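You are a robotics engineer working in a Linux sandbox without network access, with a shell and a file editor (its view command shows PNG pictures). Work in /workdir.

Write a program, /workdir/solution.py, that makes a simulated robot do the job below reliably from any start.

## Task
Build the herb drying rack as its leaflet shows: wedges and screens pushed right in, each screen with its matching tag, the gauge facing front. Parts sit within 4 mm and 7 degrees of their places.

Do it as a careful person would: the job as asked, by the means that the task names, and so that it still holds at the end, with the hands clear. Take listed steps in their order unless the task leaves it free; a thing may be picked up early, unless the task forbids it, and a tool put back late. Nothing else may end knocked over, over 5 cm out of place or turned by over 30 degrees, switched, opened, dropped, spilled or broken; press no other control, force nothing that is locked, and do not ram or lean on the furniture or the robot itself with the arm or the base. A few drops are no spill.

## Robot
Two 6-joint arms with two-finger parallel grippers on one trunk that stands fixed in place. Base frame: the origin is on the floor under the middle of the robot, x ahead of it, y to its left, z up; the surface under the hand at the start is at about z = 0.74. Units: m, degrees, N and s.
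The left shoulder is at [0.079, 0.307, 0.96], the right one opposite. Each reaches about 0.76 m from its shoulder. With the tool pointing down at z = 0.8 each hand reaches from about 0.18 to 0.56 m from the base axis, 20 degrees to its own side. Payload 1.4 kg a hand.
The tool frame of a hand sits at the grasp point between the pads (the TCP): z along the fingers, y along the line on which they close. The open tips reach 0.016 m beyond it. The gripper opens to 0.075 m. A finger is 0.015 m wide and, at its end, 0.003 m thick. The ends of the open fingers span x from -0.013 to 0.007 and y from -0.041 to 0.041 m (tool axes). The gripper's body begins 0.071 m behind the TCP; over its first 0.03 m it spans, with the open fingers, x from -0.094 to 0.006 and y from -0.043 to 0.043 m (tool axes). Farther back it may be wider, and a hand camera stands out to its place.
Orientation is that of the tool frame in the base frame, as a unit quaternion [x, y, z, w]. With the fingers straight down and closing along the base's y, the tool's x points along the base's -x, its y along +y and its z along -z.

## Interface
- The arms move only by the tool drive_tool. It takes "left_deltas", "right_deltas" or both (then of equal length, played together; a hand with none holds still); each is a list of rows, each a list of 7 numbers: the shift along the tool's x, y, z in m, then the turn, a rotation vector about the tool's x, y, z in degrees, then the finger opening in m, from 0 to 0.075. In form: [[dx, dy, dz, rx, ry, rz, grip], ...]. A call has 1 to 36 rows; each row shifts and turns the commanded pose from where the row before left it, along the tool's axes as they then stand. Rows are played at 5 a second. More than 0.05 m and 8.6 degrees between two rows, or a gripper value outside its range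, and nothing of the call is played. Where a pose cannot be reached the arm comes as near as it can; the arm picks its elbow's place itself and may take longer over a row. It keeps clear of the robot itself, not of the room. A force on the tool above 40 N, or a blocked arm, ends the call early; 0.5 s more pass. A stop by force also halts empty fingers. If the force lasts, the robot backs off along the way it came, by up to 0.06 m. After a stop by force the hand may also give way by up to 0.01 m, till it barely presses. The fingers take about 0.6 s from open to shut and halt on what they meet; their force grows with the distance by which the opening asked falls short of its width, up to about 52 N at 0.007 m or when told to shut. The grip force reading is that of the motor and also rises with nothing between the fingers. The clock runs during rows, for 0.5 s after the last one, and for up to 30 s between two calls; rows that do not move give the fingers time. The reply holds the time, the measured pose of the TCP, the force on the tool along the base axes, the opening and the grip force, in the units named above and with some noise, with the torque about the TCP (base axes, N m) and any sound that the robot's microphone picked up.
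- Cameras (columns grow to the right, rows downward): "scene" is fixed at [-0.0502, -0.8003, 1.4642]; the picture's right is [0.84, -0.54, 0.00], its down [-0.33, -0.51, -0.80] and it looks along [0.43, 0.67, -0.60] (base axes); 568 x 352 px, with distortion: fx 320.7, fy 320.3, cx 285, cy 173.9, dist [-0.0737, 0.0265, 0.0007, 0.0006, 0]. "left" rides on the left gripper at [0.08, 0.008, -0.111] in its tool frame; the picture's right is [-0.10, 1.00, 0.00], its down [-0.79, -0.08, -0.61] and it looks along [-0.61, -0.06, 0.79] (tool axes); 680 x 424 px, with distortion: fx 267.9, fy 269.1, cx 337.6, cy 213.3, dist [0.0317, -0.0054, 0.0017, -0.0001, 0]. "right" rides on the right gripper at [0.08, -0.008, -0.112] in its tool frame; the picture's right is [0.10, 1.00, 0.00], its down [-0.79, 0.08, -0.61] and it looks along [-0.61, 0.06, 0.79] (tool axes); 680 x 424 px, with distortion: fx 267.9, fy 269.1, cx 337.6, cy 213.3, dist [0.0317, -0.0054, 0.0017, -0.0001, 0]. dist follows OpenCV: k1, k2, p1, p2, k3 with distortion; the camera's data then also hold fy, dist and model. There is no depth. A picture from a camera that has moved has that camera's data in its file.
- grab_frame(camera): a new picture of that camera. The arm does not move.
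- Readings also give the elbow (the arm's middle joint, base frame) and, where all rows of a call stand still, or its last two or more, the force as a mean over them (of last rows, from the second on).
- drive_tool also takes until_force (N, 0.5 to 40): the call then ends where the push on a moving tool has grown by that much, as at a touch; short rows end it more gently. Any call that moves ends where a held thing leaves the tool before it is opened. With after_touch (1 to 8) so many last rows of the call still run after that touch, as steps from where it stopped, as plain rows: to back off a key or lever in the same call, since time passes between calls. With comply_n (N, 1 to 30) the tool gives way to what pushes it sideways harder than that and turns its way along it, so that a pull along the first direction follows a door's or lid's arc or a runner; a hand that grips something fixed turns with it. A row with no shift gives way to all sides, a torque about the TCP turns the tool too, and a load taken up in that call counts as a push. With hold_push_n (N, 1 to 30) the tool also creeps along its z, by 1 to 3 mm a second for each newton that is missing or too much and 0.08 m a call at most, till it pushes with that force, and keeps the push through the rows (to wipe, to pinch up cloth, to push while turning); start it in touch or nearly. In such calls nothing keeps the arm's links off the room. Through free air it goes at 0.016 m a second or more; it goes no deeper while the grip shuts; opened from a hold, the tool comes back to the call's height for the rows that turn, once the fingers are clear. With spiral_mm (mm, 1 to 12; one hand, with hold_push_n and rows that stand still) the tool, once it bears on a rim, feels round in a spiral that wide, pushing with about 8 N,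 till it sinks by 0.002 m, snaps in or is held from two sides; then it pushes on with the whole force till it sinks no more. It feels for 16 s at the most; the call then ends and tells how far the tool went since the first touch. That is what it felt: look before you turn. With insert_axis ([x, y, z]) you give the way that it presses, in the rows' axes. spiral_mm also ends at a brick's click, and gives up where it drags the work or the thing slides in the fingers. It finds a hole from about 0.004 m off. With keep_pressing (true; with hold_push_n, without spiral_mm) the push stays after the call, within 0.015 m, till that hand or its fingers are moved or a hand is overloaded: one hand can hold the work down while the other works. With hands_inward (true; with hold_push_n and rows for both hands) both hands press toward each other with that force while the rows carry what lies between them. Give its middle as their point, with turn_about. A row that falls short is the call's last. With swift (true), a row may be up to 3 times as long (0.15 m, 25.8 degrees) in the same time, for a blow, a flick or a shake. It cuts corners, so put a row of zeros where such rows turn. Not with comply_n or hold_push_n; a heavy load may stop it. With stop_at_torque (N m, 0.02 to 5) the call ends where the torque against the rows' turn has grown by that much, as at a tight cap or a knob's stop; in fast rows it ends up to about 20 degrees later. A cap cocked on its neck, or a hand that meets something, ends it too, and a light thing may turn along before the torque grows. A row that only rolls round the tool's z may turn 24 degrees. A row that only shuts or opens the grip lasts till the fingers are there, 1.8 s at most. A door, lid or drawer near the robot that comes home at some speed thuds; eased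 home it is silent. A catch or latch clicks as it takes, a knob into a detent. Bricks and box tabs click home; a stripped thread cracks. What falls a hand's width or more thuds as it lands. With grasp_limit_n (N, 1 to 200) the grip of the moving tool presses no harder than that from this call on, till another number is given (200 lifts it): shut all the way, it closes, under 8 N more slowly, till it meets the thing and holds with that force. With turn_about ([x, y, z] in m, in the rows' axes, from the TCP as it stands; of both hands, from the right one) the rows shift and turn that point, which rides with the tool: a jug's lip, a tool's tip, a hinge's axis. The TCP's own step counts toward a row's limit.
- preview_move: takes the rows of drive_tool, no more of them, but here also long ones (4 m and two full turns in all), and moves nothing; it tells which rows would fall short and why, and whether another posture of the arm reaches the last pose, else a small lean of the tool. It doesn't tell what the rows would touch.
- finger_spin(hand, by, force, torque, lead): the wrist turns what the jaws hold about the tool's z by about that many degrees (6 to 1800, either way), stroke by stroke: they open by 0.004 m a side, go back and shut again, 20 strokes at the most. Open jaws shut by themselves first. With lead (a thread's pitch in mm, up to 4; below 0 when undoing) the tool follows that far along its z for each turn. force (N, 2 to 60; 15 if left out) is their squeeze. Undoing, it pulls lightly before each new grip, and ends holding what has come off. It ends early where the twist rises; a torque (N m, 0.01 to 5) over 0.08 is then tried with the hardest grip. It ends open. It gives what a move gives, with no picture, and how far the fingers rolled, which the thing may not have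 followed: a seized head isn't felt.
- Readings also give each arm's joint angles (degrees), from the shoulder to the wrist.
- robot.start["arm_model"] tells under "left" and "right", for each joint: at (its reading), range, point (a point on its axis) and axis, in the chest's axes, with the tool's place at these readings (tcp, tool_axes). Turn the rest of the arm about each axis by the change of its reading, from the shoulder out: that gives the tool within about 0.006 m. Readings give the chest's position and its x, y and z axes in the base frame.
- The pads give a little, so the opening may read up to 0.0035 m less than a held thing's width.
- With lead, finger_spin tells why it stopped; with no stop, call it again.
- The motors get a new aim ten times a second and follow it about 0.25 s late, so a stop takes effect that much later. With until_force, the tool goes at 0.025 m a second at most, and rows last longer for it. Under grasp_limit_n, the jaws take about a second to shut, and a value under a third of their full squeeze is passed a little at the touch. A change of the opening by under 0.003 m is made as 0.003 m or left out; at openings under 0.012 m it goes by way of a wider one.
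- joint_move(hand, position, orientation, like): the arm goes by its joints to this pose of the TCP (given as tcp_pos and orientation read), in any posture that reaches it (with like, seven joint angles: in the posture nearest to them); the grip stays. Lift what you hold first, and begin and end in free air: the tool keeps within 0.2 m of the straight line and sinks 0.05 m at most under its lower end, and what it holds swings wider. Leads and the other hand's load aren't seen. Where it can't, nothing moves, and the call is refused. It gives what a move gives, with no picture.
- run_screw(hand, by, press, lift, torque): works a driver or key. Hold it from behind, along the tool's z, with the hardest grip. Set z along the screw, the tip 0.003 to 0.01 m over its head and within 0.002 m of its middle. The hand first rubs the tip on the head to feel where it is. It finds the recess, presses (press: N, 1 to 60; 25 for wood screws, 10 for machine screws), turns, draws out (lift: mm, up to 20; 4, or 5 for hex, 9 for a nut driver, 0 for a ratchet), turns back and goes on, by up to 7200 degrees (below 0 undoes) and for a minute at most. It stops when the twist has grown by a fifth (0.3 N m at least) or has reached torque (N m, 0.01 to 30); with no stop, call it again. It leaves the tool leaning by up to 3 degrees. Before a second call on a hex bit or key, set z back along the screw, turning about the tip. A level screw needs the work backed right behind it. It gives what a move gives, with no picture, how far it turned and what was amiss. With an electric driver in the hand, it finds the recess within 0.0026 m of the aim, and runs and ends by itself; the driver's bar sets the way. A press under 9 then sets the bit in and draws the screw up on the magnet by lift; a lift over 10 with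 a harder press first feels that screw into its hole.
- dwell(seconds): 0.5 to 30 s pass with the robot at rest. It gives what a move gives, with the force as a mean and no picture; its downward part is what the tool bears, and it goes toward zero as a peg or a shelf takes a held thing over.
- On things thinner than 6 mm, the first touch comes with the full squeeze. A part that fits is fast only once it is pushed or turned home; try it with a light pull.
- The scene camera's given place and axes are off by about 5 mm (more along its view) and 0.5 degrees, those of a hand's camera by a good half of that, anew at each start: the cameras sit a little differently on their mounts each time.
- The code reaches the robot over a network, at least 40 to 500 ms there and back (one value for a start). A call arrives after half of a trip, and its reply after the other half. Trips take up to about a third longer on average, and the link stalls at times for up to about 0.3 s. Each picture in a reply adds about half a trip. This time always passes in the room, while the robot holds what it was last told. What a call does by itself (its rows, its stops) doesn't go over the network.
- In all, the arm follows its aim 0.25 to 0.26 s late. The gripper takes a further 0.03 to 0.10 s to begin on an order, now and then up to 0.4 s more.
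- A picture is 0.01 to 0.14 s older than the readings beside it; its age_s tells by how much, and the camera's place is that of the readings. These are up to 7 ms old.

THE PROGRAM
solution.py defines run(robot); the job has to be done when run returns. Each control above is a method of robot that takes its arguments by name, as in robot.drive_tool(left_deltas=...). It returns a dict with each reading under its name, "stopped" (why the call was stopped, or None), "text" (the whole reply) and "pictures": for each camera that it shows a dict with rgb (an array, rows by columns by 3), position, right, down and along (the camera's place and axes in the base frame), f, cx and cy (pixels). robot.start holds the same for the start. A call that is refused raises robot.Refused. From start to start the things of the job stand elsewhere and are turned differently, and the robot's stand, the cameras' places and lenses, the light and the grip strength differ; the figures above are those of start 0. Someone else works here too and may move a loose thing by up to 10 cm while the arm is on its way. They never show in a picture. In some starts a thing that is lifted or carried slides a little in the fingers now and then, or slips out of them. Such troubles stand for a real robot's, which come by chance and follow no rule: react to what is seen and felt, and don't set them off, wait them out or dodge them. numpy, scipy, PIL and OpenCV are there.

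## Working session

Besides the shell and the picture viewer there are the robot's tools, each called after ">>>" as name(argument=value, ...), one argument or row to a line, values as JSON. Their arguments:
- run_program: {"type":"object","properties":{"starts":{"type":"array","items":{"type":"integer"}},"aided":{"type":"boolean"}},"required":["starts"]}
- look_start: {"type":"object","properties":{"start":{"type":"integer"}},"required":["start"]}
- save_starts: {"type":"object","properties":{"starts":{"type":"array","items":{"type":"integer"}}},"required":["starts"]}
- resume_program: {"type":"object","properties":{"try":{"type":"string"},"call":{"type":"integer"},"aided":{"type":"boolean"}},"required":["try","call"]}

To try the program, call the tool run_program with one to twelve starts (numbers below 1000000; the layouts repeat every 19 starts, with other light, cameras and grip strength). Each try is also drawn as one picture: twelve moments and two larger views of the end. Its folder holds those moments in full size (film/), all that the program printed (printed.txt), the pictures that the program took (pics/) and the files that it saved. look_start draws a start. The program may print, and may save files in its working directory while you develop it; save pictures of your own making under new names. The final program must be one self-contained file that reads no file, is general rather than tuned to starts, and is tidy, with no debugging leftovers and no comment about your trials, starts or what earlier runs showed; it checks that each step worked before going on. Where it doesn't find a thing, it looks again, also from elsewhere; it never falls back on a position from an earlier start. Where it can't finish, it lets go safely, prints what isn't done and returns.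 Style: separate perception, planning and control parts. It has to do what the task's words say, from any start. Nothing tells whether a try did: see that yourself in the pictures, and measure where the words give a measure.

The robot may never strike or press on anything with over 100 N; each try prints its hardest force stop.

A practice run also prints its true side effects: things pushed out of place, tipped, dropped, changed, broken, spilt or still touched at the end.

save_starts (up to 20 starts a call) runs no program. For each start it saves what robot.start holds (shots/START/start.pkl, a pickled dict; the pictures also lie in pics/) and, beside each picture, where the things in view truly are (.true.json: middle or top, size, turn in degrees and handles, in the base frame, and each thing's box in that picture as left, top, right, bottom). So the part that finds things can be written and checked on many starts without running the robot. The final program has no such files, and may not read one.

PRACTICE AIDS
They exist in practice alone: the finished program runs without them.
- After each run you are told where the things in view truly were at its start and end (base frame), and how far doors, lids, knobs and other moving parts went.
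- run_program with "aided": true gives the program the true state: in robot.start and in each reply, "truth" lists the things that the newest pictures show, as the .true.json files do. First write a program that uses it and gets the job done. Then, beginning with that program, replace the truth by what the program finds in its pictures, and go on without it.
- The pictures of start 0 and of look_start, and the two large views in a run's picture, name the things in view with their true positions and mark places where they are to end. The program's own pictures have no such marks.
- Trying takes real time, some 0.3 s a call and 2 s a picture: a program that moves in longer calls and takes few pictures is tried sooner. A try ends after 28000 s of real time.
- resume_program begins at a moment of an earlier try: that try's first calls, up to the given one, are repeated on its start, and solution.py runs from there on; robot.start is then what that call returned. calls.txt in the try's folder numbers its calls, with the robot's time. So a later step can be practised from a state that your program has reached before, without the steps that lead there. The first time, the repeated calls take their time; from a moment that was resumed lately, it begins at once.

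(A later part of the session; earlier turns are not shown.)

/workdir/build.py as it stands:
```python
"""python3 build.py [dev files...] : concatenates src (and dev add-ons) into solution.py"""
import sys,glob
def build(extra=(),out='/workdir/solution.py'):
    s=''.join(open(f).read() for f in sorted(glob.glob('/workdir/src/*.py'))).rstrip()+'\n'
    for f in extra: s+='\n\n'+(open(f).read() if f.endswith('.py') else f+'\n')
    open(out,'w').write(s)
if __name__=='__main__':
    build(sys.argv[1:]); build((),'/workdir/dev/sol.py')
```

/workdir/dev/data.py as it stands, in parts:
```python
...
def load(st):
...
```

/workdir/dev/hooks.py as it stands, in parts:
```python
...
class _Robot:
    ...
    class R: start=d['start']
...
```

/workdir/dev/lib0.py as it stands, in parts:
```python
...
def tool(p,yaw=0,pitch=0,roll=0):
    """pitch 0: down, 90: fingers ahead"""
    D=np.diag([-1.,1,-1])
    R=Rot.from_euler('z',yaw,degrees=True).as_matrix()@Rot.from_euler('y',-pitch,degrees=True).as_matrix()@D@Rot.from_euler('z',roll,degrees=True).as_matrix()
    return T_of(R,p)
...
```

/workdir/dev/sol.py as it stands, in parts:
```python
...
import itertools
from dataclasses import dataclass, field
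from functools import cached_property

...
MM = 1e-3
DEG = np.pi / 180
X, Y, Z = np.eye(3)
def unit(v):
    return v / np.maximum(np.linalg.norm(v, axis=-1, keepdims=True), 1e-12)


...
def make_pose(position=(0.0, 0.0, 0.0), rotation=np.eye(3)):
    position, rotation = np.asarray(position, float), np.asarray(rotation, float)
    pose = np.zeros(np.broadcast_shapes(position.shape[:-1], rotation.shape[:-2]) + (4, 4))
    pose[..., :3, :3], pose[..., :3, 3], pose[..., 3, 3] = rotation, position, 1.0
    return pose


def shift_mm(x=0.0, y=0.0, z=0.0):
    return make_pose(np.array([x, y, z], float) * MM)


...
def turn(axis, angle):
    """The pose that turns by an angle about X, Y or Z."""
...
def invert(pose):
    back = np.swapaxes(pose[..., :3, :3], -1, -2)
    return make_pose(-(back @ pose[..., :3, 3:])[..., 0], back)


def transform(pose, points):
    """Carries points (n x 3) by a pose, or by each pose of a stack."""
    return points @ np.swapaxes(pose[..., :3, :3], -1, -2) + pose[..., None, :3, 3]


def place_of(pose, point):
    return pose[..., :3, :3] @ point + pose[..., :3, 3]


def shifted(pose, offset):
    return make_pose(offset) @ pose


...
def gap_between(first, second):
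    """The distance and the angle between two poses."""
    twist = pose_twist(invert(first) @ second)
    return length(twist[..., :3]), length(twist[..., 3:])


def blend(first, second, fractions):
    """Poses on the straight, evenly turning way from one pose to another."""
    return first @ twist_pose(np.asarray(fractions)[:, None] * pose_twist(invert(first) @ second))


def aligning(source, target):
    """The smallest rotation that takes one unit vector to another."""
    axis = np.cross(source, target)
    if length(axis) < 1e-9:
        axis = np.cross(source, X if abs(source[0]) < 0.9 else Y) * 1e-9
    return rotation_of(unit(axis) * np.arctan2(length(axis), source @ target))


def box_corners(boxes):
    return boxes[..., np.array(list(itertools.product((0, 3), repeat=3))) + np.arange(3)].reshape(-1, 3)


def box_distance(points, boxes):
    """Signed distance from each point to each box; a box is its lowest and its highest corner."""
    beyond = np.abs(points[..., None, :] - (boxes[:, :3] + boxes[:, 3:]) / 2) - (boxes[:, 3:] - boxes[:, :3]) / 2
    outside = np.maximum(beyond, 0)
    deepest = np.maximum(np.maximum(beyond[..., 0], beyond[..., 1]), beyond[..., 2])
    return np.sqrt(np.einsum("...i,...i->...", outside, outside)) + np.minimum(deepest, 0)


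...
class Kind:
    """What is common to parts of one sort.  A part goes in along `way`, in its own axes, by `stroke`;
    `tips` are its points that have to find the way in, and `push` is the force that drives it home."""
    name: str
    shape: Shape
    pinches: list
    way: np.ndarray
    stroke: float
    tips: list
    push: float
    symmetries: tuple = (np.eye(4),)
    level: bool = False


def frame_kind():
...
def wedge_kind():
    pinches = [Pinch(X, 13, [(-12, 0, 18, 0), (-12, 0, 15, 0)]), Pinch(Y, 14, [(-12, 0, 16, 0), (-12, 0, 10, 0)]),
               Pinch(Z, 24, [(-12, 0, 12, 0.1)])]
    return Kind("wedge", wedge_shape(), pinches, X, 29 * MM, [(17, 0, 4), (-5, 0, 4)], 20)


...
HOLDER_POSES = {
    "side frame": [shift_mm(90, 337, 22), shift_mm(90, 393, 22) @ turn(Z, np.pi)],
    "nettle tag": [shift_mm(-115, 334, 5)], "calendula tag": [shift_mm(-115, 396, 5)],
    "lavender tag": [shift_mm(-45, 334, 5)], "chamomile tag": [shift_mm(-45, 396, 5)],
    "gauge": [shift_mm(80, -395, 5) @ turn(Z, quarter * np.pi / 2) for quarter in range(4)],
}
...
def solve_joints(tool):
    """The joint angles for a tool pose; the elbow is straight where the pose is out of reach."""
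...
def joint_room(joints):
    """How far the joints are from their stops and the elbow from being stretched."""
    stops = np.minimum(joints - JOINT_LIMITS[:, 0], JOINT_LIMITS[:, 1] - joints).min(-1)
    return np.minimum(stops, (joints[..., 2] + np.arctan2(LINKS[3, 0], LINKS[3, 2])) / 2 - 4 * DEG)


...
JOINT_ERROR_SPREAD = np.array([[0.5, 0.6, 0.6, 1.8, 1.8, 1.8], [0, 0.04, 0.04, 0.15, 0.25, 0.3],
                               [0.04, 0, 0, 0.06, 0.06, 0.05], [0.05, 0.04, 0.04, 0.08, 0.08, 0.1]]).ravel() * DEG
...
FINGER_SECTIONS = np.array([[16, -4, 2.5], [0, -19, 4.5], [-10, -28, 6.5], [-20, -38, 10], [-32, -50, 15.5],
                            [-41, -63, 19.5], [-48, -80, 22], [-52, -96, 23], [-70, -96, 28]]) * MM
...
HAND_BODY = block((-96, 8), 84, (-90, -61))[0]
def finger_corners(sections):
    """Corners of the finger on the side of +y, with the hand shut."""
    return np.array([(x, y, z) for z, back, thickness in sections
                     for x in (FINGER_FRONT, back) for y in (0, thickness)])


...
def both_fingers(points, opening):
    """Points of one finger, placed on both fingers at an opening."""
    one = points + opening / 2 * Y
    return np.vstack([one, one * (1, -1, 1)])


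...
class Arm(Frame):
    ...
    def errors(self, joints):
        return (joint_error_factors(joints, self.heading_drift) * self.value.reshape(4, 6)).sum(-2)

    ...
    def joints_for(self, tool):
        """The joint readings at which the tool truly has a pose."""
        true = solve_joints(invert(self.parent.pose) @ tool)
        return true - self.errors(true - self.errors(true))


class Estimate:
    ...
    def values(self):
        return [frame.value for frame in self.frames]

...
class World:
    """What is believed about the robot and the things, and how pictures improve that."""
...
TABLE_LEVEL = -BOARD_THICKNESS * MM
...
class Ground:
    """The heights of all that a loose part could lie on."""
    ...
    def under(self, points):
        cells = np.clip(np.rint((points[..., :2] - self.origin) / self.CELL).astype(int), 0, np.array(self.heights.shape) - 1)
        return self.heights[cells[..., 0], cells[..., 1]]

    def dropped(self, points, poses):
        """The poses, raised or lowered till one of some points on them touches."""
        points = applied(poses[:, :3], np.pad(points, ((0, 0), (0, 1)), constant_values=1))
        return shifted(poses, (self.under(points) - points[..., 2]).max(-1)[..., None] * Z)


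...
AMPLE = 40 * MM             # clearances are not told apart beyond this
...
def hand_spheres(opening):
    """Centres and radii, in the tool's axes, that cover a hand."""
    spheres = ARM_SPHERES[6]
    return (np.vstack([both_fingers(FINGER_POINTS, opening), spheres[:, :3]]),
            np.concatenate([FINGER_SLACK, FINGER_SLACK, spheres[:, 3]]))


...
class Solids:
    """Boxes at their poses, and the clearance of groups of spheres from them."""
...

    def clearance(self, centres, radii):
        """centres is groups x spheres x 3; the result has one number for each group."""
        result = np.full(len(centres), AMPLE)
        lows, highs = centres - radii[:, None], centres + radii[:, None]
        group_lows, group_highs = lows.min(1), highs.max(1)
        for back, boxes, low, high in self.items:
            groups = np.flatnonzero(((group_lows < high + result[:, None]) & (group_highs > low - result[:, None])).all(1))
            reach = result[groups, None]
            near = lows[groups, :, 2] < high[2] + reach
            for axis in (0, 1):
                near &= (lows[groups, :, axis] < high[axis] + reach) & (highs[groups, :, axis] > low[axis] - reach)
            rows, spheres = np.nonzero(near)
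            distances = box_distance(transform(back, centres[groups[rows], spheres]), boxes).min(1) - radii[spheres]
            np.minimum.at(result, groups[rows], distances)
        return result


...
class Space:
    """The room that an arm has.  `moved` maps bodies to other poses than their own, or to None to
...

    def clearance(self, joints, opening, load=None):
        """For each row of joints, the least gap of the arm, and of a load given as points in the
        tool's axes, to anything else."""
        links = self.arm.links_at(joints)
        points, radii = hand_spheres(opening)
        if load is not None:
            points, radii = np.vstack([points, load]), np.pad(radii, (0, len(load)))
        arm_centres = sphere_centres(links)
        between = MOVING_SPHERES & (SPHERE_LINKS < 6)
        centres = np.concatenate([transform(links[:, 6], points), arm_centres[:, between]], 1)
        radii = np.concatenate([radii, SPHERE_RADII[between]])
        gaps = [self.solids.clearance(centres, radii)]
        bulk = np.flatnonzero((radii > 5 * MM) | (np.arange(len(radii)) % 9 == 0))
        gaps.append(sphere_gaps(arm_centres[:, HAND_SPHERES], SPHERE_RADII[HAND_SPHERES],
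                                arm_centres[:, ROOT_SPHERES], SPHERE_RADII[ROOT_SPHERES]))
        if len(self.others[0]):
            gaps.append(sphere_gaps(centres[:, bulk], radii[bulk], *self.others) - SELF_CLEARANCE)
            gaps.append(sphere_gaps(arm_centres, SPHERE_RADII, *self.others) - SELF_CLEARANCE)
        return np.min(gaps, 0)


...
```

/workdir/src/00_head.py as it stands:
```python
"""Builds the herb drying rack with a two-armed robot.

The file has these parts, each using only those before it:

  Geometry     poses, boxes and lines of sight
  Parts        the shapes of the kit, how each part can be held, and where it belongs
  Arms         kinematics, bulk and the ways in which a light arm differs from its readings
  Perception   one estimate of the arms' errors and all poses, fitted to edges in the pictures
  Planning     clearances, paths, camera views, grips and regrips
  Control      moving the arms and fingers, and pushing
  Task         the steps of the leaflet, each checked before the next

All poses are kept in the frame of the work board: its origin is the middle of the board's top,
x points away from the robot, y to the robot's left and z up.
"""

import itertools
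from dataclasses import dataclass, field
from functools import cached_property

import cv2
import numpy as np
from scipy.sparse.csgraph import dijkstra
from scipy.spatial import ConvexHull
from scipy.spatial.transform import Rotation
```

View /workdir/v/a.png

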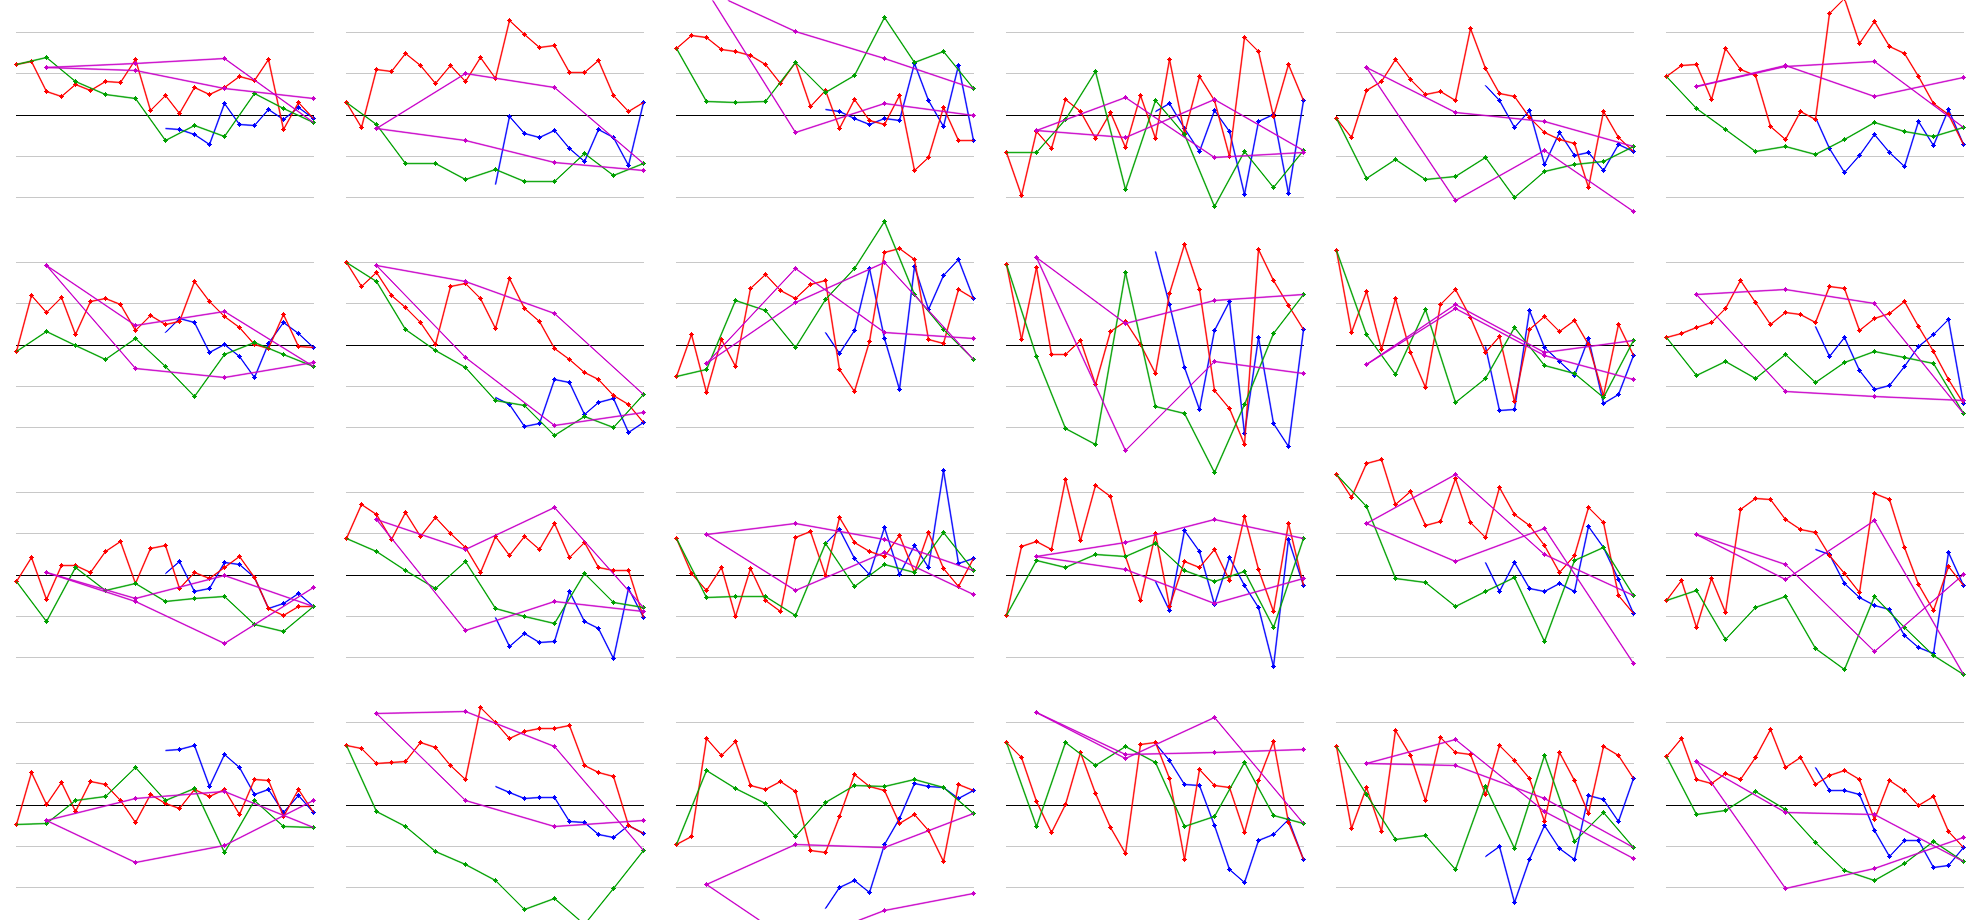

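```bash
cd /workdir
cat > src/52_grips.py <<'E'
# ==================================================================================================
# Planning: grips, and the way of a part to its seat
# ==================================================================================================

SPARE_OPENING = 10 * MM     # by how much the fingers are wider than a part when they pass it
APPROACH = 24 * MM          # the straight last stretch of a hand's way to a grip
LIFT = 26 * MM
PAD_SPOTS = np.array([[-1, 0, 11], [-3, 0, 6], [-5, 0, 1]]) * MM
PAD_POINTS = np.array([(x, 0, z) for z in range(-8, 16, 2) for x in range(6, min(z, 15) - 19, -2)]) * MM
LEAST_ROOM, GOOD_ROOM = 2.5 * DEG, 12 * DEG
LEAST_GAP, GOOD_GAP = 0.7 * MM, 6 * MM
REGRIP_COST = 1.0
NO_POSTURES = np.zeros((0, 6))


@dataclass
class Grips:
    """Poses of the tool in a part's axes, with the width held, a cost, and the index of the arm."""
    tools: np.ndarray
    widths: np.ndarray
    costs: np.ndarray
    arms: np.ndarray

    def __len__(self):
        return len(self.costs)

    def __getitem__(self, chosen):
        return Grips(self.tools[chosen], self.widths[chosen], self.costs[chosen], self.arms[chosen])

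    @staticmethod
    def joined(groups):
        return Grips(*(np.concatenate([getattr(g, name) for g in groups]) for name in ("tools", "widths", "costs", "arms")))


def pinch_grips(shape, pinch):
    """The grips on a pair of faces in which the hand is clear of the rest of the shape."""
    width, spots = pinch.width * MM, np.array(pinch.spots, float)
    facing = np.array([make_pose(rotation=aligning(Y, side * pinch.normal)) for side in (1, -1)])
    turned = facing[:, None] @ turn(Y, np.arange(0, 360, 5) * DEG)
    tools = (make_pose(spots[:, :3] * MM)[:, None, None, None] @ turned[:, :, None] @ make_pose(-PAD_SPOTS)).reshape(-1, 4, 4)
    costs, solids = np.repeat(spots[:, 3], len(tools) // len(spots)), Solids([(np.eye(4), shape.boxes)])
    for spare, back in ((4 * MM, 0), (SPARE_OPENING, 0), (SPARE_OPENING, APPROACH / 2), (SPARE_OPENING, APPROACH)):
        points, radii = hand_spheres(width + spare)
        clear = np.concatenate([solids.clearance(transform(chunk, points - back * Z), radii, 2 * MM) > 1 * MM
                                for chunk in np.array_split(tools, 1 + len(tools) // 300)])
        tools, costs = tools[clear], costs[clear]
    areas = np.array([min((box_distance(transform(tool, PAD_POINTS + side * (width / 2 - 1 * MM) * Y), shape.boxes).min(1) < 0).sum()
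                          for side in (1, -1)) for tool in tools])
    costs = costs + 12 / np.maximum(areas, 1)
    return Grips(tools, np.full(len(tools), width), costs, np.zeros(len(tools), int))[areas >= 12]


@cache
def kind_grips(kind):
    """All grips on a kind of part, for each of the arms."""
    grips = Grips.joined([pinch_grips(kind.shape, pinch) for pinch in kind.pinches])
    return Grips.joined([grips, replace(grips, arms=grips.arms + 1)])


@dataclass(eq=False)
class Station:
    """A pose in which a part is taken or let go, the shift from there to free air, and the level of
    the ground.  At a seat, `short` is how far the part then still has to be pushed."""
    pose: np.ndarray
    out: np.ndarray
    cost: float = 0.0
    floor: float = TABLE_LEVEL
    seat: Seat = None
    short: float = 0.0

    def tool_poses(self, tools):
        """For each grip, the tool's poses from the approach with open fingers to free air with the part."""
        there = self.pose @ tools
        return np.stack([there @ make_pose(-APPROACH * Z), there @ make_pose(-APPROACH / 2 * Z), there,
                         shifted(there, self.out / 3), shifted(there, self.out)], -3)


@dataclass
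class Transfer:
    """One move of a part in one grip; `cost` counts all further moves to its seat as well."""
    arm: Arm
    tool: np.ndarray
    width: float
    source: Station
    target: Station
    cost: float


def seat_pose(world, seat):
    """Where a seat is, going by the parts that hold it."""
    if not seat.holders:
        return world.base.pose @ seat.nominal
    poses = [holder.part.pose @ invert(holder.nominal) @ seat.nominal for holder in seat.holders]
    return blend(poses[0], poses[-1], [0.5])[0]


def seat_stations(world, seat):
    kind, pose = seat.kind, seat_pose(world, seat)
    way = pose[:3, :3] @ kind.way
    return [Station(shifted(pose, -short * way) @ symmetry, (short - kind.stroke) * way, 0.2 * (short > 0), seat=seat, short=short)
            for short in kind.shortfalls for symmetry in kind.symmetries]


def resting_stations(world, part, count=260):
    """Free places on the board, and ways to lie there, for a part that has to be gripped anew."""
    shape, ground, rng, tries = part.shape, Ground(world, part), world.rng, 20 * count
    ways = [(pose, steady) for pose, steady in shape.rests if pose[2, 2] > 0.99 or not part.kind.level]
    rests, steadiness = (np.array(column)[rng.permutation(tries) % len(ways)] for column in zip(*ways)), None
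    picks = rng.integers(len(ways), size=tries)
    rests, steadiness = (np.array(column)[picks] for column in zip(*ways))
    places = rng.uniform(-1, 1, (tries, 3)) * (world.board.shape.bounds[0, 3:] - 20 * MM) * (1, 1, 0)
    poses = make_pose(places) @ turn(Z, rng.uniform(-np.pi, np.pi, tries)) @ rests
    outline = shape.probes + (25 if shape.small else 8) * MM * unit(shape.probes - shape.centre)
    footing = shape.mass_centre + 0.6 * (shape.corners - shape.mass_centre) + 10 * MM * unit(shape.corners - shape.mass_centre)
    free = (ground.under(transform(poses, outline)).max(1) < 1 * MM) & (ground.under(transform(poses, footing)).min(1) > -1 * MM)
    return [Station(pose, LIFT * Z, REGRIP_COST + (8 * DEG / steady) ** 2, 0.0)
            for pose, steady in zip(poses[free][:count], steadiness[free])]


def shortfall_cost(value, least, good):
    return np.where(value > least, 0.6 * np.clip((good - value) / (good - least), 0, 1) ** 2, np.inf)


def reach_costs(world, station, grips):
    """How awkward each grip is at a station, going by the joints and the ground alone."""
    costs = np.full(len(grips), np.inf)
    heights = (station.pose[2] @ grips.tools)
    lowest = (heights[:, :3] @ HAND_OUTLINE.T).min(1) + heights[:, 3] - np.abs(heights[:, 1]) * grips.widths / 2
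    for index, arm in enumerate(world.arms):
        chosen = (grips.arms == index) & (lowest > station.floor + LEAST_GAP)
        joints = solve_joints(invert(arm.parent.pose) @ station.tool_poses(grips.tools[chosen])[:, ::2])
        costs[chosen] = shortfall_cost(joint_room(joints - arm.errors(arm.joints)).min(1), LEAST_ROOM, GOOD_ROOM)
    return costs


HAND_OUTLINE = np.vstack([box_corners(HAND_BODY), both_fingers(finger_corners(FINGER_SECTIONS), SPARE_OPENING)])


def gap_costs(spaces, station, grips):
    """How tight each grip is at a station; `spaces` has each arm's room without the part."""
    costs = np.zeros(len(grips))
    for index, width in set(zip(grips.arms, grips.widths)):
        chosen, space = (grips.arms == index) & (grips.widths == width), spaces[index]
        joints = space.arm.joints_for(station.tool_poses(grips.tools[chosen]))
        gaps = np.hstack([space.clearance(rows.reshape(-1, 6), opening, limit=GOOD_GAP).reshape(len(rows), -1)
                          for rows, opening in ((joints[:, :3], width + SPARE_OPENING), (joints[:, 3:], width))])
        costs[chosen] = shortfall_cost(gaps.min(1), LEAST_GAP, GOOD_GAP)
    return costs


def cheapest_chain(stations, grips, costs, most_moves):
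    """The cheapest moves from the first station to one at a seat, each as the indices of its two
    stations and its grip, and their cost; costs has a row for each station and a column for each grip."""
    extra, ends = np.array([s.cost for s in stations]), np.array([s.seat is not None for s in stations])
    reached, layers, best = np.where(np.arange(len(stations)) == 0, 0, np.inf), [], ([], np.inf)
    for _ in range(most_moves):
        taken = np.where(ends, np.inf, reached)[:, None] + costs
        left = taken.min(0) + grips.costs + costs
        reached = left.min(1) + extra
        layers.append((taken.argmin(0), left.argmin(1)))
        station = np.where(ends, reached, np.inf).argmin()
        if ends[station] and reached[station] < best[1]:
            best = [], reached[station]
            for sources, used in reversed(layers):
                best[0].insert(0, (sources[used[station]], station, used[station]))
                station = best[0][0][0]
    return best


def checked_chain(spaces, stations, grips, costs, checked, most_moves, worst):
    """The same with clearances, which are added to the costs as far as they come to matter."""
    for _ in range(120):
        chain, cost = cheapest_chain(stations, grips, costs, most_moves)
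        if cost >= worst:
            break
        doubtful = [(source, target) for source, target, grip in chain if not checked[[source, target], grip].all()]
        if not doubtful:
            return chain, cost
        for pair in doubtful:
            for station in pair:
                totals = np.where(checked[list(pair)].all(0), np.inf, costs[list(pair)].sum(0) + grips.costs)
                batch = np.argsort(totals)[:24]
                batch = batch[np.isfinite(totals[batch]) & ~checked[station, batch]]
                costs[station, batch] += gap_costs(spaces, stations[station], grips[batch])
                checked[station, batch] = True
    return [], np.inf


def plan_transfer(world, part, seat, shunned=()):
    """The next move of a part, held or not, on its best way to a seat, or None.  Grips like those of
    the shunned transfers are avoided."""
    grips, rng = kind_grips(part.kind), world.rng
    spaces = [Space(world, arm, {part: None}, NO_POSTURES) for arm in world.arms]
    stations = [Station(part.pose, LIFT * Z), *seat_stations(world, seat)]
    held = isinstance(part.parent, Arm)
    if held:
        present = [invert(part.value), part.parent.opening, 0.0, world.arms.index(part.parent)]
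        grips = Grips.joined([Grips(*(np.array([value]) for value in present)), grips])
    costs = np.array([reach_costs(world, station, grips) for station in stations])
    checked = np.zeros(costs.shape, bool)
    for transfer in shunned:
        alike = (gap_between(transfer.tool, grips.tools)[1] < 12 * DEG) & (grips.arms == world.arms.index(transfer.arm))
        costs[:, alike] += 0.4
    if held:
        costs[0], costs[0, 0], checked[0] = np.inf, 0.0, True
    chain, cost = checked_chain(spaces, stations, grips, costs, checked, 1, np.inf)
    if cost > REGRIP_COST + 0.7:
        chosen = set(rng.choice(len(grips), 250))
        for row in (0, *range(1, len(stations))):
            some = np.argsort(costs[row] + grips.costs + rng.random(len(grips)))[:400 // len(stations) + 200]
            some = some[np.isfinite(costs[row, some])]
            fresh = some[~checked[row, some]]
            costs[row, fresh] += gap_costs(spaces, stations[row], grips[fresh])
            checked[row, fresh] = True
            chosen.update(some[np.isfinite(costs[row, some])][:120])
        chosen, resting = sorted(chosen), resting_stations(world, part)
        more = np.array([reach_costs(world, station, grips[chosen]) for station in resting]).reshape(-1, len(chosen))
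        longer = checked_chain(spaces, stations + resting, grips[chosen], np.vstack([costs[:, chosen], more]),
                               np.vstack([checked[:, chosen], np.zeros(more.shape, bool)]), 3, cost)
        if longer[0]:
            (chain, cost), stations, grips = longer, stations + resting, grips[chosen]
    if not chain:
        return None
    source, target, grip = chain[0]
    return Transfer(world.arms[grips.arms[grip]], grips.tools[grip], grips.widths[grip], stations[source], stations[target], cost)


E
python3 - <<'E'
import re
p='/workdir/src/52_grips.py'; s=open(p).read()
s=s.replace("    rests, steadiness = (np.array(column)[rng.permutation(tries) % len(ways)] for column in zip(*ways)), None\n","")
open(p,'w').write(s)
p='/workdir/src/00_head.py'; s=open(p).read()
s=s.replace("from dataclasses import dataclass, field","from dataclasses import dataclass, replace").replace("from functools import cached_property","from functools import cache, cached_property")
open(p,'w').write(s)
p='/workdir/src/50_space.py'; s=open(p).read()
s=s.replace('''    def clearance(self, centres, radii):
        """centres is groups x spheres x 3; the result has one number for each group."""
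        result = np.full(len(centres), AMPLE)''','''    def clearance(self, centres, radii, limit=AMPLE):
        """centres is groups x spheres x 3; the result has one number, up to a limit, for each group."""
        result = np.full(len(centres), limit)''')
s=s.replace("def clearance(self, joints, opening, load=None):","def clearance(self, joints, opening, load=None, limit=AMPLE):").replace("gaps = [self.solids.clearance(centres, radii)]","gaps = [self.solids.clearance(centres, radii, limit)]")
open(p,'w').write(s)
p='/workdir/src/25_parts.py'; s=open(p).read()
s=s.replace("    level: bool = False\n","    level: bool = False\n    shortfalls: tuple = (0.0,)\n")
s=s.replace("[(17, 0, 4), (-5, 0, 4)], 20)","[(17, 0, 4), (-5, 0, 4)], 20, shortfalls=(0.0, 12 * MM))")
open(p,'w').write(s)
E
python3 --version; python3 build.py
cat > dev/lay.py <<'E'
"""true layouts as worlds"""
import json,pickle,time,sys,numpy as np
import sol as S; from sol import *
BO=[(0.452,-0.122,-5),(0.406,-0.108,0),(0.435,-0.058,5),(0.495,-0.036,0),(0.472,0.011,-2),(0.509,-0.094,-2),(0.437,-0.032,0),(0.428,-0.138,-1),(0.481,-0.069,-5),(0.481,-0.048,-6),(0.405,0.048,2),(0.452,-0.074,3),(0.381,-0.126,-5),(0.473,-0.136,-4),(0.445,0.069,1),(0.402,-0.023,0),(0.399,-0.049,6),(0.484,-0.04,-7),(0.414,0,-6)]
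def ps(T):
    e=Rotation.from_matrix(T[:3,:3]).as_euler('ZYX',degrees=True); return '(%.0f %.0f %.0f|%.0f %.0f %.0f)'%(*(T[:3,3]/MM),*e)
def layout(i,seed=0):
    rng=np.random.default_rng(seed); w=World(pickle.load(open(f'/workdir/shots/{i}/start.pkl','rb'))); w.rng=rng
    B=make_pose([BO[i][0],BO[i][1],0.752])@turn(Z,BO[i][2]*DEG); w.robot.value=invert(B); w.searching=False
    if seed:
        for a in w.arms: a.value=a.value+JOINT_ERROR_SPREAD*rng.normal(size=24)
    T={}
    for c in ['scene','left','right']:
        for t in json.load(open(f'/workdir/shots/{i}/pics/000_{c}.true.json'))['things']: T[(t['name'],tuple(t['centre']))]=t
    T=list(T.values()); used={}
    for p in w.parts:
        k=used[p.name]=used.get(p.name,-1)+1; p.known=True
        ts=[t for t in T if p.name in t['name']]
        if 'frame' in p.name or 'tag' in p.name: p.value=HOLDER_POSES[p.name][k]; continue
        if k>=len(ts):
            print('missing',i,p.name); p.value=shift_mm(*{'wedge':(-50,-330,0),'calendula screen':(82,205,0),'lavender screen':(-78,205,0),'chamomile screen':(82,-205,0)}[p.name]); continue
        t=ts[k]; yaw=(t['yaw']+90-BO[i][2])*DEG; R=turn(Z,yaw+(np.pi/2 if p.name in('top bar','wedge') and 0 else 0))
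        if p.name=='top bar': R=turn(Z,yaw)
        if p.name=='wedge': R=turn(Z,yaw-np.pi/2)@turn(X,t['tilt']*DEG)
        if p.name=='gauge' and t['tilt']: R=R@turn(X,t['tilt']*DEG)
        c=place_of(invert(B),np.array(t['centre'])); p.value=make_pose(c)@R@make_pose(-p.shape.centre)
        if not(p.name=='gauge' and abs(t['centre'][2]-0.788)<0.001): p.value=Ground(w,p).dropped(p.shape.probes,p.value[None])[0]
    return w
E
cat > dev/g1.py <<'E'
from lay import *
for i in map(int,sys.argv[2:]):
    w=layout(i,int(sys.argv[1])); print('==',i,BO[i])
    for seat in w.seats:
        t0=time.time(); out=[]
        cands=[p for p in w.parts if p.kind is seat.kind and p.seat is None]
        plans=[(plan_transfer(w,p,seat),p) for p in cands]; plans=[x for x in plans if x[0]]
        tr,p=min(plans,key=lambda x:x[0].cost) if plans else (None,cands[0])
        for _ in range(4):
            if tr is None: out.append('NONE'); break
            out.append('%s%d c%.2f %s>%s%s'%(tr.arm.side[0],tr.width/MM,tr.cost,ps(tr.source.pose@tr.tool@turn(Y,np.pi)).split('|')[1][:-1],ps(tr.target.pose@tr.tool@turn(Y,np.pi)).split('|')[1][:-1],' short' if tr.target.short else ''))
            if tr.target.seat: break
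            p.value=tr.target.pose; out.append('down'+ps(p.value)); tr=plan_transfer(w,p,seat)
        p.value=seat_pose(w,seat); p.seat=seat; seat.part=p
        if len(sys.argv)==3 or len(out)>1 or tr is None or tr.cost>0.9: print('  %-17s %.1fs'%(seat.name,time.time()-t0),' | '.join(out),flush=True)
E
export OMP_NUM_THREADS=1 OPENBLAS_NUM_THREADS=1; cd dev; python3 g1.py 0 0
```

```text
Python 3.13.15
== 0 (0.452, -0.122, -5)
  right frame       3.6s l8 c0.10 -0 -80 -0>-0 -80 -0
  left frame        0.1s l8 c0.09 0 -70 -0>0 -70 -0
  top bar           3.8s r48 c4.75 0 -10 0>139 80 0 | down(-40 -72 98|-131 0 90) | r48 c0.15 139 40 0>90 -50 0
  right wedge       6.0s r14 c2.12 32 25 -0>-153 25 0 | down(-126 -376 0|-153 -0 0) | r13 c0.66 -63 -25 -0>-0 -25 -0 short
  left wedge        0.0s r13 c0.74 32 -35 -0>0 -35 -0 short
  nettle screen     7.8s NONE
  nettle tag        3.4s l4 c3.67 -90 -5 0>-27 -5 0 | down(-101 30 0|63 -0 0) | r36 c0.80 63 -55 -0>-0 -55 -0
  calendula screen  1.7s l14 c0.81 -0 -40 -0>-0 -40 -0
  calendula tag     3.2s l4 c3.62 -90 20 0>-127 20 0 | down(-59 74 0|-37 -0 0) | l36 c0.80 -37 -55 -0>-0 -55 -0
  lavender screen   8.2s NONE
  lavender tag      1.0s l36 c1.30 -0 -55 -0>-0 -55 -0
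  chamomile screen  1.4s r14 c0.48 -0 -10 -0>-0 -10 -0
  chamomile tag     0.8s l36 c1.30 -0 -55 -0>-0 -55 -0
  gauge             0.8s r44 c0.29 -0 -60 0>-0 -60 0
```

```bash
cd /workdir/dev && cat > g2.py <<'E'
from lay import *
np.set_printoptions(precision=1,suppress=True,linewidth=250)
def upto(i,name):
    w=layout(i)
    for seat in w.seats:
        p=[p for p in w.parts if p.kind is seat.kind and p.seat is None][0]
        if seat.name==name: return w,p,seat
        p.value=seat_pose(w,seat); p.seat=seat; seat.part=p
def table(w,p,st,label):
    g=kind_grips(p.kind); spaces=[Space(w,a,{p:None},NO_POSTURES) for a in w.arms]
    t=time.time(); rc=reach_costs(w,st,g); ok=np.isfinite(rc); gc=np.full(len(g),np.inf); gc[ok]=gap_costs(spaces,st,g[ok]); tot=rc+gc+g.costs
    print(label,len(g),'reach',ok.sum(),'clear',np.isfinite(tot).sum(),'%.1fs'%(time.time()-t))
    T=st.pose@g.tools; res={}
    for k in np.flatnonzero(ok):
        y=T[k,:3,1]; z=T[k,:3,2]; x=T[k,:3,0]
        key=('lr'[g.arms[k]],int(g.widths[k]/MM),tuple(np.round(y,1)+0))
        ref=unit(-Z-y*(-Z@y)) if abs(y[2])<0.9 else X
        a=int(round(np.arctan2(np.cross(z,ref)@y,z@ref)/DEG/5)*5)
        d=res.setdefault(key,{}); d[a]=min(d.get(a,np.inf),tot[k])
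    for key,d in sorted(res.items()): print('  ',key[0],key[1],np.array(key[2]),' '.join('%d:%s'%(a,'%.1f'%c if np.isfinite(c) else 'x') for a,c in sorted(d.items())))
if __name__=='__main__':
  for a in sys.argv[1:]:
    i,name=a.split(':'); w,p,seat=upto(int(i),name); print('==',a)
    table(w,p,Station(p.pose,LIFT*Z),'pick')
    for st in seat_stations(w,seat)[:2 if 'wedge' in name else 1]: table(w,p,st,'seat')
E
export OMP_NUM_THREADS=1 OPENBLAS_NUM_THREADS=1; python3 g2.py "0:top bar" "0:nettle screen" "0:nettle tag" "0:lavender screen" "0:right wedge"; python3 -c "
import pickle;d=pickle.load(open('../shots/0/start.pkl','rb'));print(d['arm_model']['right'])"
```

```text
== 0:top bar
pick 3728 reach 211 clear 8 0.4s
   r 48 [0. 1. 0.] -15:x -10:x -5:x 0:x 5:0.6 10:0.6 15:0.8 20:x 25:x 30:x 35:x 40:x 45:x 50:x 55:x 60:x 65:x
seat 3728 reach 680 clear 408 0.9s
   l 16 [ 0.  0. -1.] -40:x -35:x -30:x -25:x -20:x -15:0.7 -10:0.4 -5:0.3 0:0.3 5:0.3 10:0.3 15:0.3 20:0.3 25:0.5 30:0.8
   l 16 [0. 0. 1.] -25:x -20:x -15:0.7 -10:0.4 -5:0.3 0:0.3 5:0.3 10:0.3 15:0.3 20:0.3 25:0.3 30:0.3 35:0.3 40:0.3 45:0.3 50:0.4 55:0.5 60:x 65:x
   r 16 [ 0.  0. -1.] -30:x -25:x -20:x -15:0.7 -10:0.4 -5:0.3 0:0.3 5:0.3 10:0.3 15:0.3 20:0.4 25:0.5 30:0.6 35:0.6 40:0.6 45:0.6 50:0.7 55:0.7 60:x 65:x
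   r 16 [0. 0. 1.] -40:x -35:x -30:x -25:x -20:x -15:0.8 -10:0.5 -5:0.4 0:0.4 5:0.4 10:0.3 15:0.3 20:0.3 25:0.3 30:0.3 35:0.5 40:1.0
   r 48 [-1.  0.  0.] 45:0.2 50:0.1 55:0.1 60:0.2 65:0.2
   r 48 [1. 0. 0.] -50:0.8 -45:0.5 -40:0.5 -35:0.6 -30:0.6
== 0:nettle screen
pick 2332 reach 116 clear 24 0.1s
   r 14 [0. 1. 0.] -10:0.5 -5:0.4 0:0.4 5:0.4 10:0.4 15:0.5 20:x 25:x 30:x 35:x
seat 2332 reach 458 clear 182 0.7s
   l 14 [0. 1. 0.] 30:0.2 35:0.2 40:0.2 45:0.1 50:0.2 55:0.2 60:0.2 65:0.1 70:0.5 75:x 80:x 85:x 90:x
   r 14 [0. 1. 0.] -10:x -5:x 0:x 5:x 10:x 15:x 20:0.6 25:0.2 30:0.2 35:0.2 40:0.2 45:0.1 50:0.2 55:0.2 60:0.2 65:0.1 70:0.5 75:x 80:x
== 0:nettle tag
pick 4180 reach 594 clear 137 1.0s
   l 4 [-1.  0.  0.] -50:x -45:x -40:0.7 -35:0.3 -30:0.3 -25:0.3 -20:0.3 -15:0.3 -10:0.3 -5:0.3 0:0.3 5:0.3 10:0.4 15:0.5 20:0.5 25:0.7 30:0.9 35:1.3
   l 4 [1. 0. 0.] -50:x -45:x -40:0.5 -35:0.3 -30:0.3 -25:0.3 -20:0.3 -15:0.3 -10:0.3 -5:0.3 0:0.3 5:0.3 10:0.4 15:0.5 20:0.5 25:0.6 30:0.7 35:0.7 40:0.8 45:0.8 50:x 55:x
   l 36 [0. 1. 0.] -30:1.7 -25:1.2 -20:1.0 -15:1.1 -10:1.1 -5:1.1 0:1.1 5:1.2 10:1.2 15:1.3 20:1.3 25:x 30:x 35:x 40:x 45:x 50:x 55:x
   r 4 [-1.  0.  0.] 30:0.8 35:0.7 40:0.8 45:0.8 50:x 55:x 60:x 65:x 70:x 75:x 80:x 85:x 90:x
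   r 36 [0. 1. 0.] 65:x 70:x 75:x 80:x 85:x 90:x 95:x
seat 4180 reach 555 clear 38 0.7s
   l 4 [1. 0. 0.] 25:x 30:x 35:x 40:x 45:x 50:x 55:x 60:x 65:x 70:x 75:x 80:x 85:x 90:x
   l 36 [0. 1. 0.] 25:x 30:x 35:x 40:x 45:x 50:x 55:0.8 60:0.8 65:0.9 70:0.7 75:0.9 80:x 85:x 90:x
   r 4 [-1.  0.  0.] -10:x -5:x 0:x 5:x 10:x 15:x 20:x 25:x 30:x 35:x 40:x 45:x 50:x 55:x 60:x 65:x 70:x 75:x 80:x 85:x
   r 4 [1. 0. 0.] -65:x -60:x -55:x -50:x -45:x -40:x -35:x -30:x -25:x -20:x -15:x -10:x
   r 36 [0. 1. 0.] 0:x 5:x 10:x 15:x 20:x 25:x 30:x 35:x 40:x 45:x 50:x 55:0.8 60:0.8 65:0.9 70:0.7 75:0.9 80:x 85:x
== 0:lavender screen
pick 2332 reach 628 clear 108 1.1s
   l 14 [0. 1. 0.] -10:0.5 -5:0.4 0:0.4 5:0.4 10:0.4 15:0.5 20:0.6 25:0.7 30:x 35:x 40:x 45:x 50:x 55:x 60:x 65:x 70:x
   r 14 [ 0. -1.  0.] -40:x -35:0.3 -30:0.3 -25:0.4 -20:0.4 -15:0.5 -10:0.6 -5:0.8 0:0.9
   r 14 [0. 1. 0.] -10:x -5:0.4 0:0.4 5:0.4 10:0.4 15:0.5 20:0.6 25:0.7 30:x 35:x 40:x 45:x 50:x 55:x 60:x 65:x 70:x 75:x 80:x 85:x 90:x
seat 2332 reach 454 clear 362 0.8s
   l 14 [0. 1. 0.] 35:0.3 40:0.2 45:0.1 50:0.2 55:0.2 60:0.2 65:0.1 70:0.1 75:0.1 80:0.2 85:0.2 90:0.2
   r 14 [0. 1. 0.] 0:x 5:x 10:x 15:x 20:x 25:0.4 30:0.2 35:0.2 40:0.2 45:0.1 50:0.2 55:0.2 60:0.2 65:0.1 70:0.1 75:0.1 80:0.2 85:0.2
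== 0:right wedge
pick 2840 reach 101 clear 79 0.1s
   r 13 [-0.5  0.8  0. ] -20:x -15:x -10:x -5:x 0:0.4 5:0.3 10:0.3 15:0.3 20:0.3 25:0.3 30:0.3 35:0.4 40:0.4 45:0.4 75:x 80:x 85:x
   r 13 [ 0.5 -0.8  0. ] -40:0.5 -35:0.3 -30:0.3 -25:0.3 -20:0.3 -15:0.3 -10:0.3 -5:0.3 0:0.3 5:0.4 10:0.6
   r 14 [0.8 0.5 0. ] -10:0.7 -5:0.2 0:0.2 5:0.3 10:0.3 15:0.3 20:0.3 25:0.3 30:0.3 35:0.3 40:0.3 45:0.3 50:0.4 55:x 60:x 65:x 70:x
seat 2840 reach 405 clear 0 0.6s
   l 13 [0. 1. 0.] 75:x 80:x 85:x 90:x 95:x 100:x 105:x
   l 14 [1. 0. 0.] 80:x 85:x 90:x 95:x 100:x 105:x 110:x 115:x
   l 24 [ 0.  0. -1.] -85:x -80:x -75:x -70:x -65:x -60:x -55:x -50:x -45:x -40:x -35:x -30:x -25:x -20:x -15:x -10:x -5:x 0:x 5:x 10:x 15:x 20:x 25:x
   l 24 [0. 0. 1.] -5:x 0:x 5:x 10:x 15:x 20:x 25:x 30:x 35:x 40:x 45:x 50:x 55:x 60:x 65:x 70:x 75:x 80:x 85:x 90:x 95:x 100:x 105:x 110:x
   r 13 [0. 1. 0.] 20:x 25:x 30:x 35:x 40:x 45:x 75:x 80:x 85:x 90:x 95:x
   r 14 [-1.  0.  0.] 50:x 55:x 60:x 65:x 70:x
   r 14 [1. 0. 0.] -75:x -70:x -65:x -60:x -55:x -50:x -45:x -40:x -35:x
   r 24 [ 0.  0. -1.] -40:x -35:x -30:x -25:x -20:x -15:x -10:x -5:x 0:x 5:x 10:x 15:x 20:x 25:x 30:x 35:x 40:x 45:x 50:x 55:x 60:x 65:x 70:x 75:x 80:x
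   r 24 [0. 0. 1.] -75:x -70:x -65:x -60:x -55:x -50:x -45:x -40:x -35:x -30:x -25:x -20:x -15:x -10:x -5:x 0:x 5:x 10:x 15:x 20:x 25:x 30:x 35:x 40:x
seat 2840 reach 445 clear 21 0.6s
   l 13 [0. 1. 0.] 75:0.7 80:0.7 85:0.7 90:0.8 95:0.8 100:0.8 105:0.8
   l 14 [1. 0. 0.] 75:x 80:x 85:x 90:x 95:x 100:x 105:x 110:x
   l 24 [ 0.  0. -1.] -90:x -85:x -80:x -75:x -70:x -65:x -60:x -55:x -50:x -45:x -40:x -35:x -30:x -25:x -20:x -15:x -10:x -5:x 0:x 5:x 10:x 15:x 20:x 25:x
   l 24 [0. 0. 1.] -5:x 0:x 5:x 10:x 15:x 20:x 25:x 30:x 35:x 40:x 45:x 50:x 55:x 60:x 65:x 70:x 75:x 80:x 85:x 90:x 95:x 100:x 105:x 110:x
   r 13 [0. 1. 0.] 20:0.8 25:0.5 30:0.5 35:0.5 40:0.6 45:0.6 75:0.7 80:0.7 85:0.7 90:0.8 95:0.8
   r 14 [-1.  0.  0.] 45:x 50:x 55:x 60:x 65:x 70:x 75:x
   r 14 [1. 0. 0.] -80:x -75:x -70:x -65:x -60:x -55:x -50:x -45:x -40:x -35:x -30:x
   r 24 [ 0.  0. -1.] -40:x -35:x -30:x -25:x -20:x -15:x -10:x -5:x 0:x 5:x 10:x 15:x 20:x 25:x 30:x 35:x 40:x 45:x 50:x 55:x 60:x 65:x 70:x 75:x 80:x
   r 24 [0. 0. 1.] -80:x -75:x -70:x -65:x -60:x -55:x -50:x -45:x -40:x -35:x -30:x -25:x -20:x -15:x -10:x -5:x 0:x 5:x 10:x 15:x 20:x 25:x 30:x 35:x 40:x
{'at': [10.24, 5.38, 0.0, 96.16, 78.65, 89.86, 10.32], 'range': [[-148.0, 173.0], [-88.0, 118.0], [0.0, 0.0], [2.0, 175.0], [-88.0, 88.0], [2.0, 178.0], [-118.0, 118.0]], 'point': [[0.06, -0.3, -0.0409], [0.0797, -0.2964, 0.0], [0.0797, -0.2964, 0.0], [0.104, -0.292, 0.2628], [0.3521, -0.2472, 0.2726], [0.3907, -0.2403, 0.1985], [0.3517, -0.2472, 0.1633]], 'axis': [[0.0, 0.0, 1.0], [-0.1778, 0.9841, 0.0], [0.0, 0.0, 0.0], [-0.1778, 0.9841, 0.0], [-0.1778, 0.9841, 0.0], [-0.9841, -0.1778, 0.0034], [-0.0038, 0.0018, -1.0]], 'slides': [False, False, False, False, False, False, False], 'tcp': [0.3072, -0.2469, 0.0325], 'tool_axes': [[-1.0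, 0.0015, 0.0038], [0.0015, 1.0, 0.0018], [-0.0038, 0.0018, -1.0]]}
```

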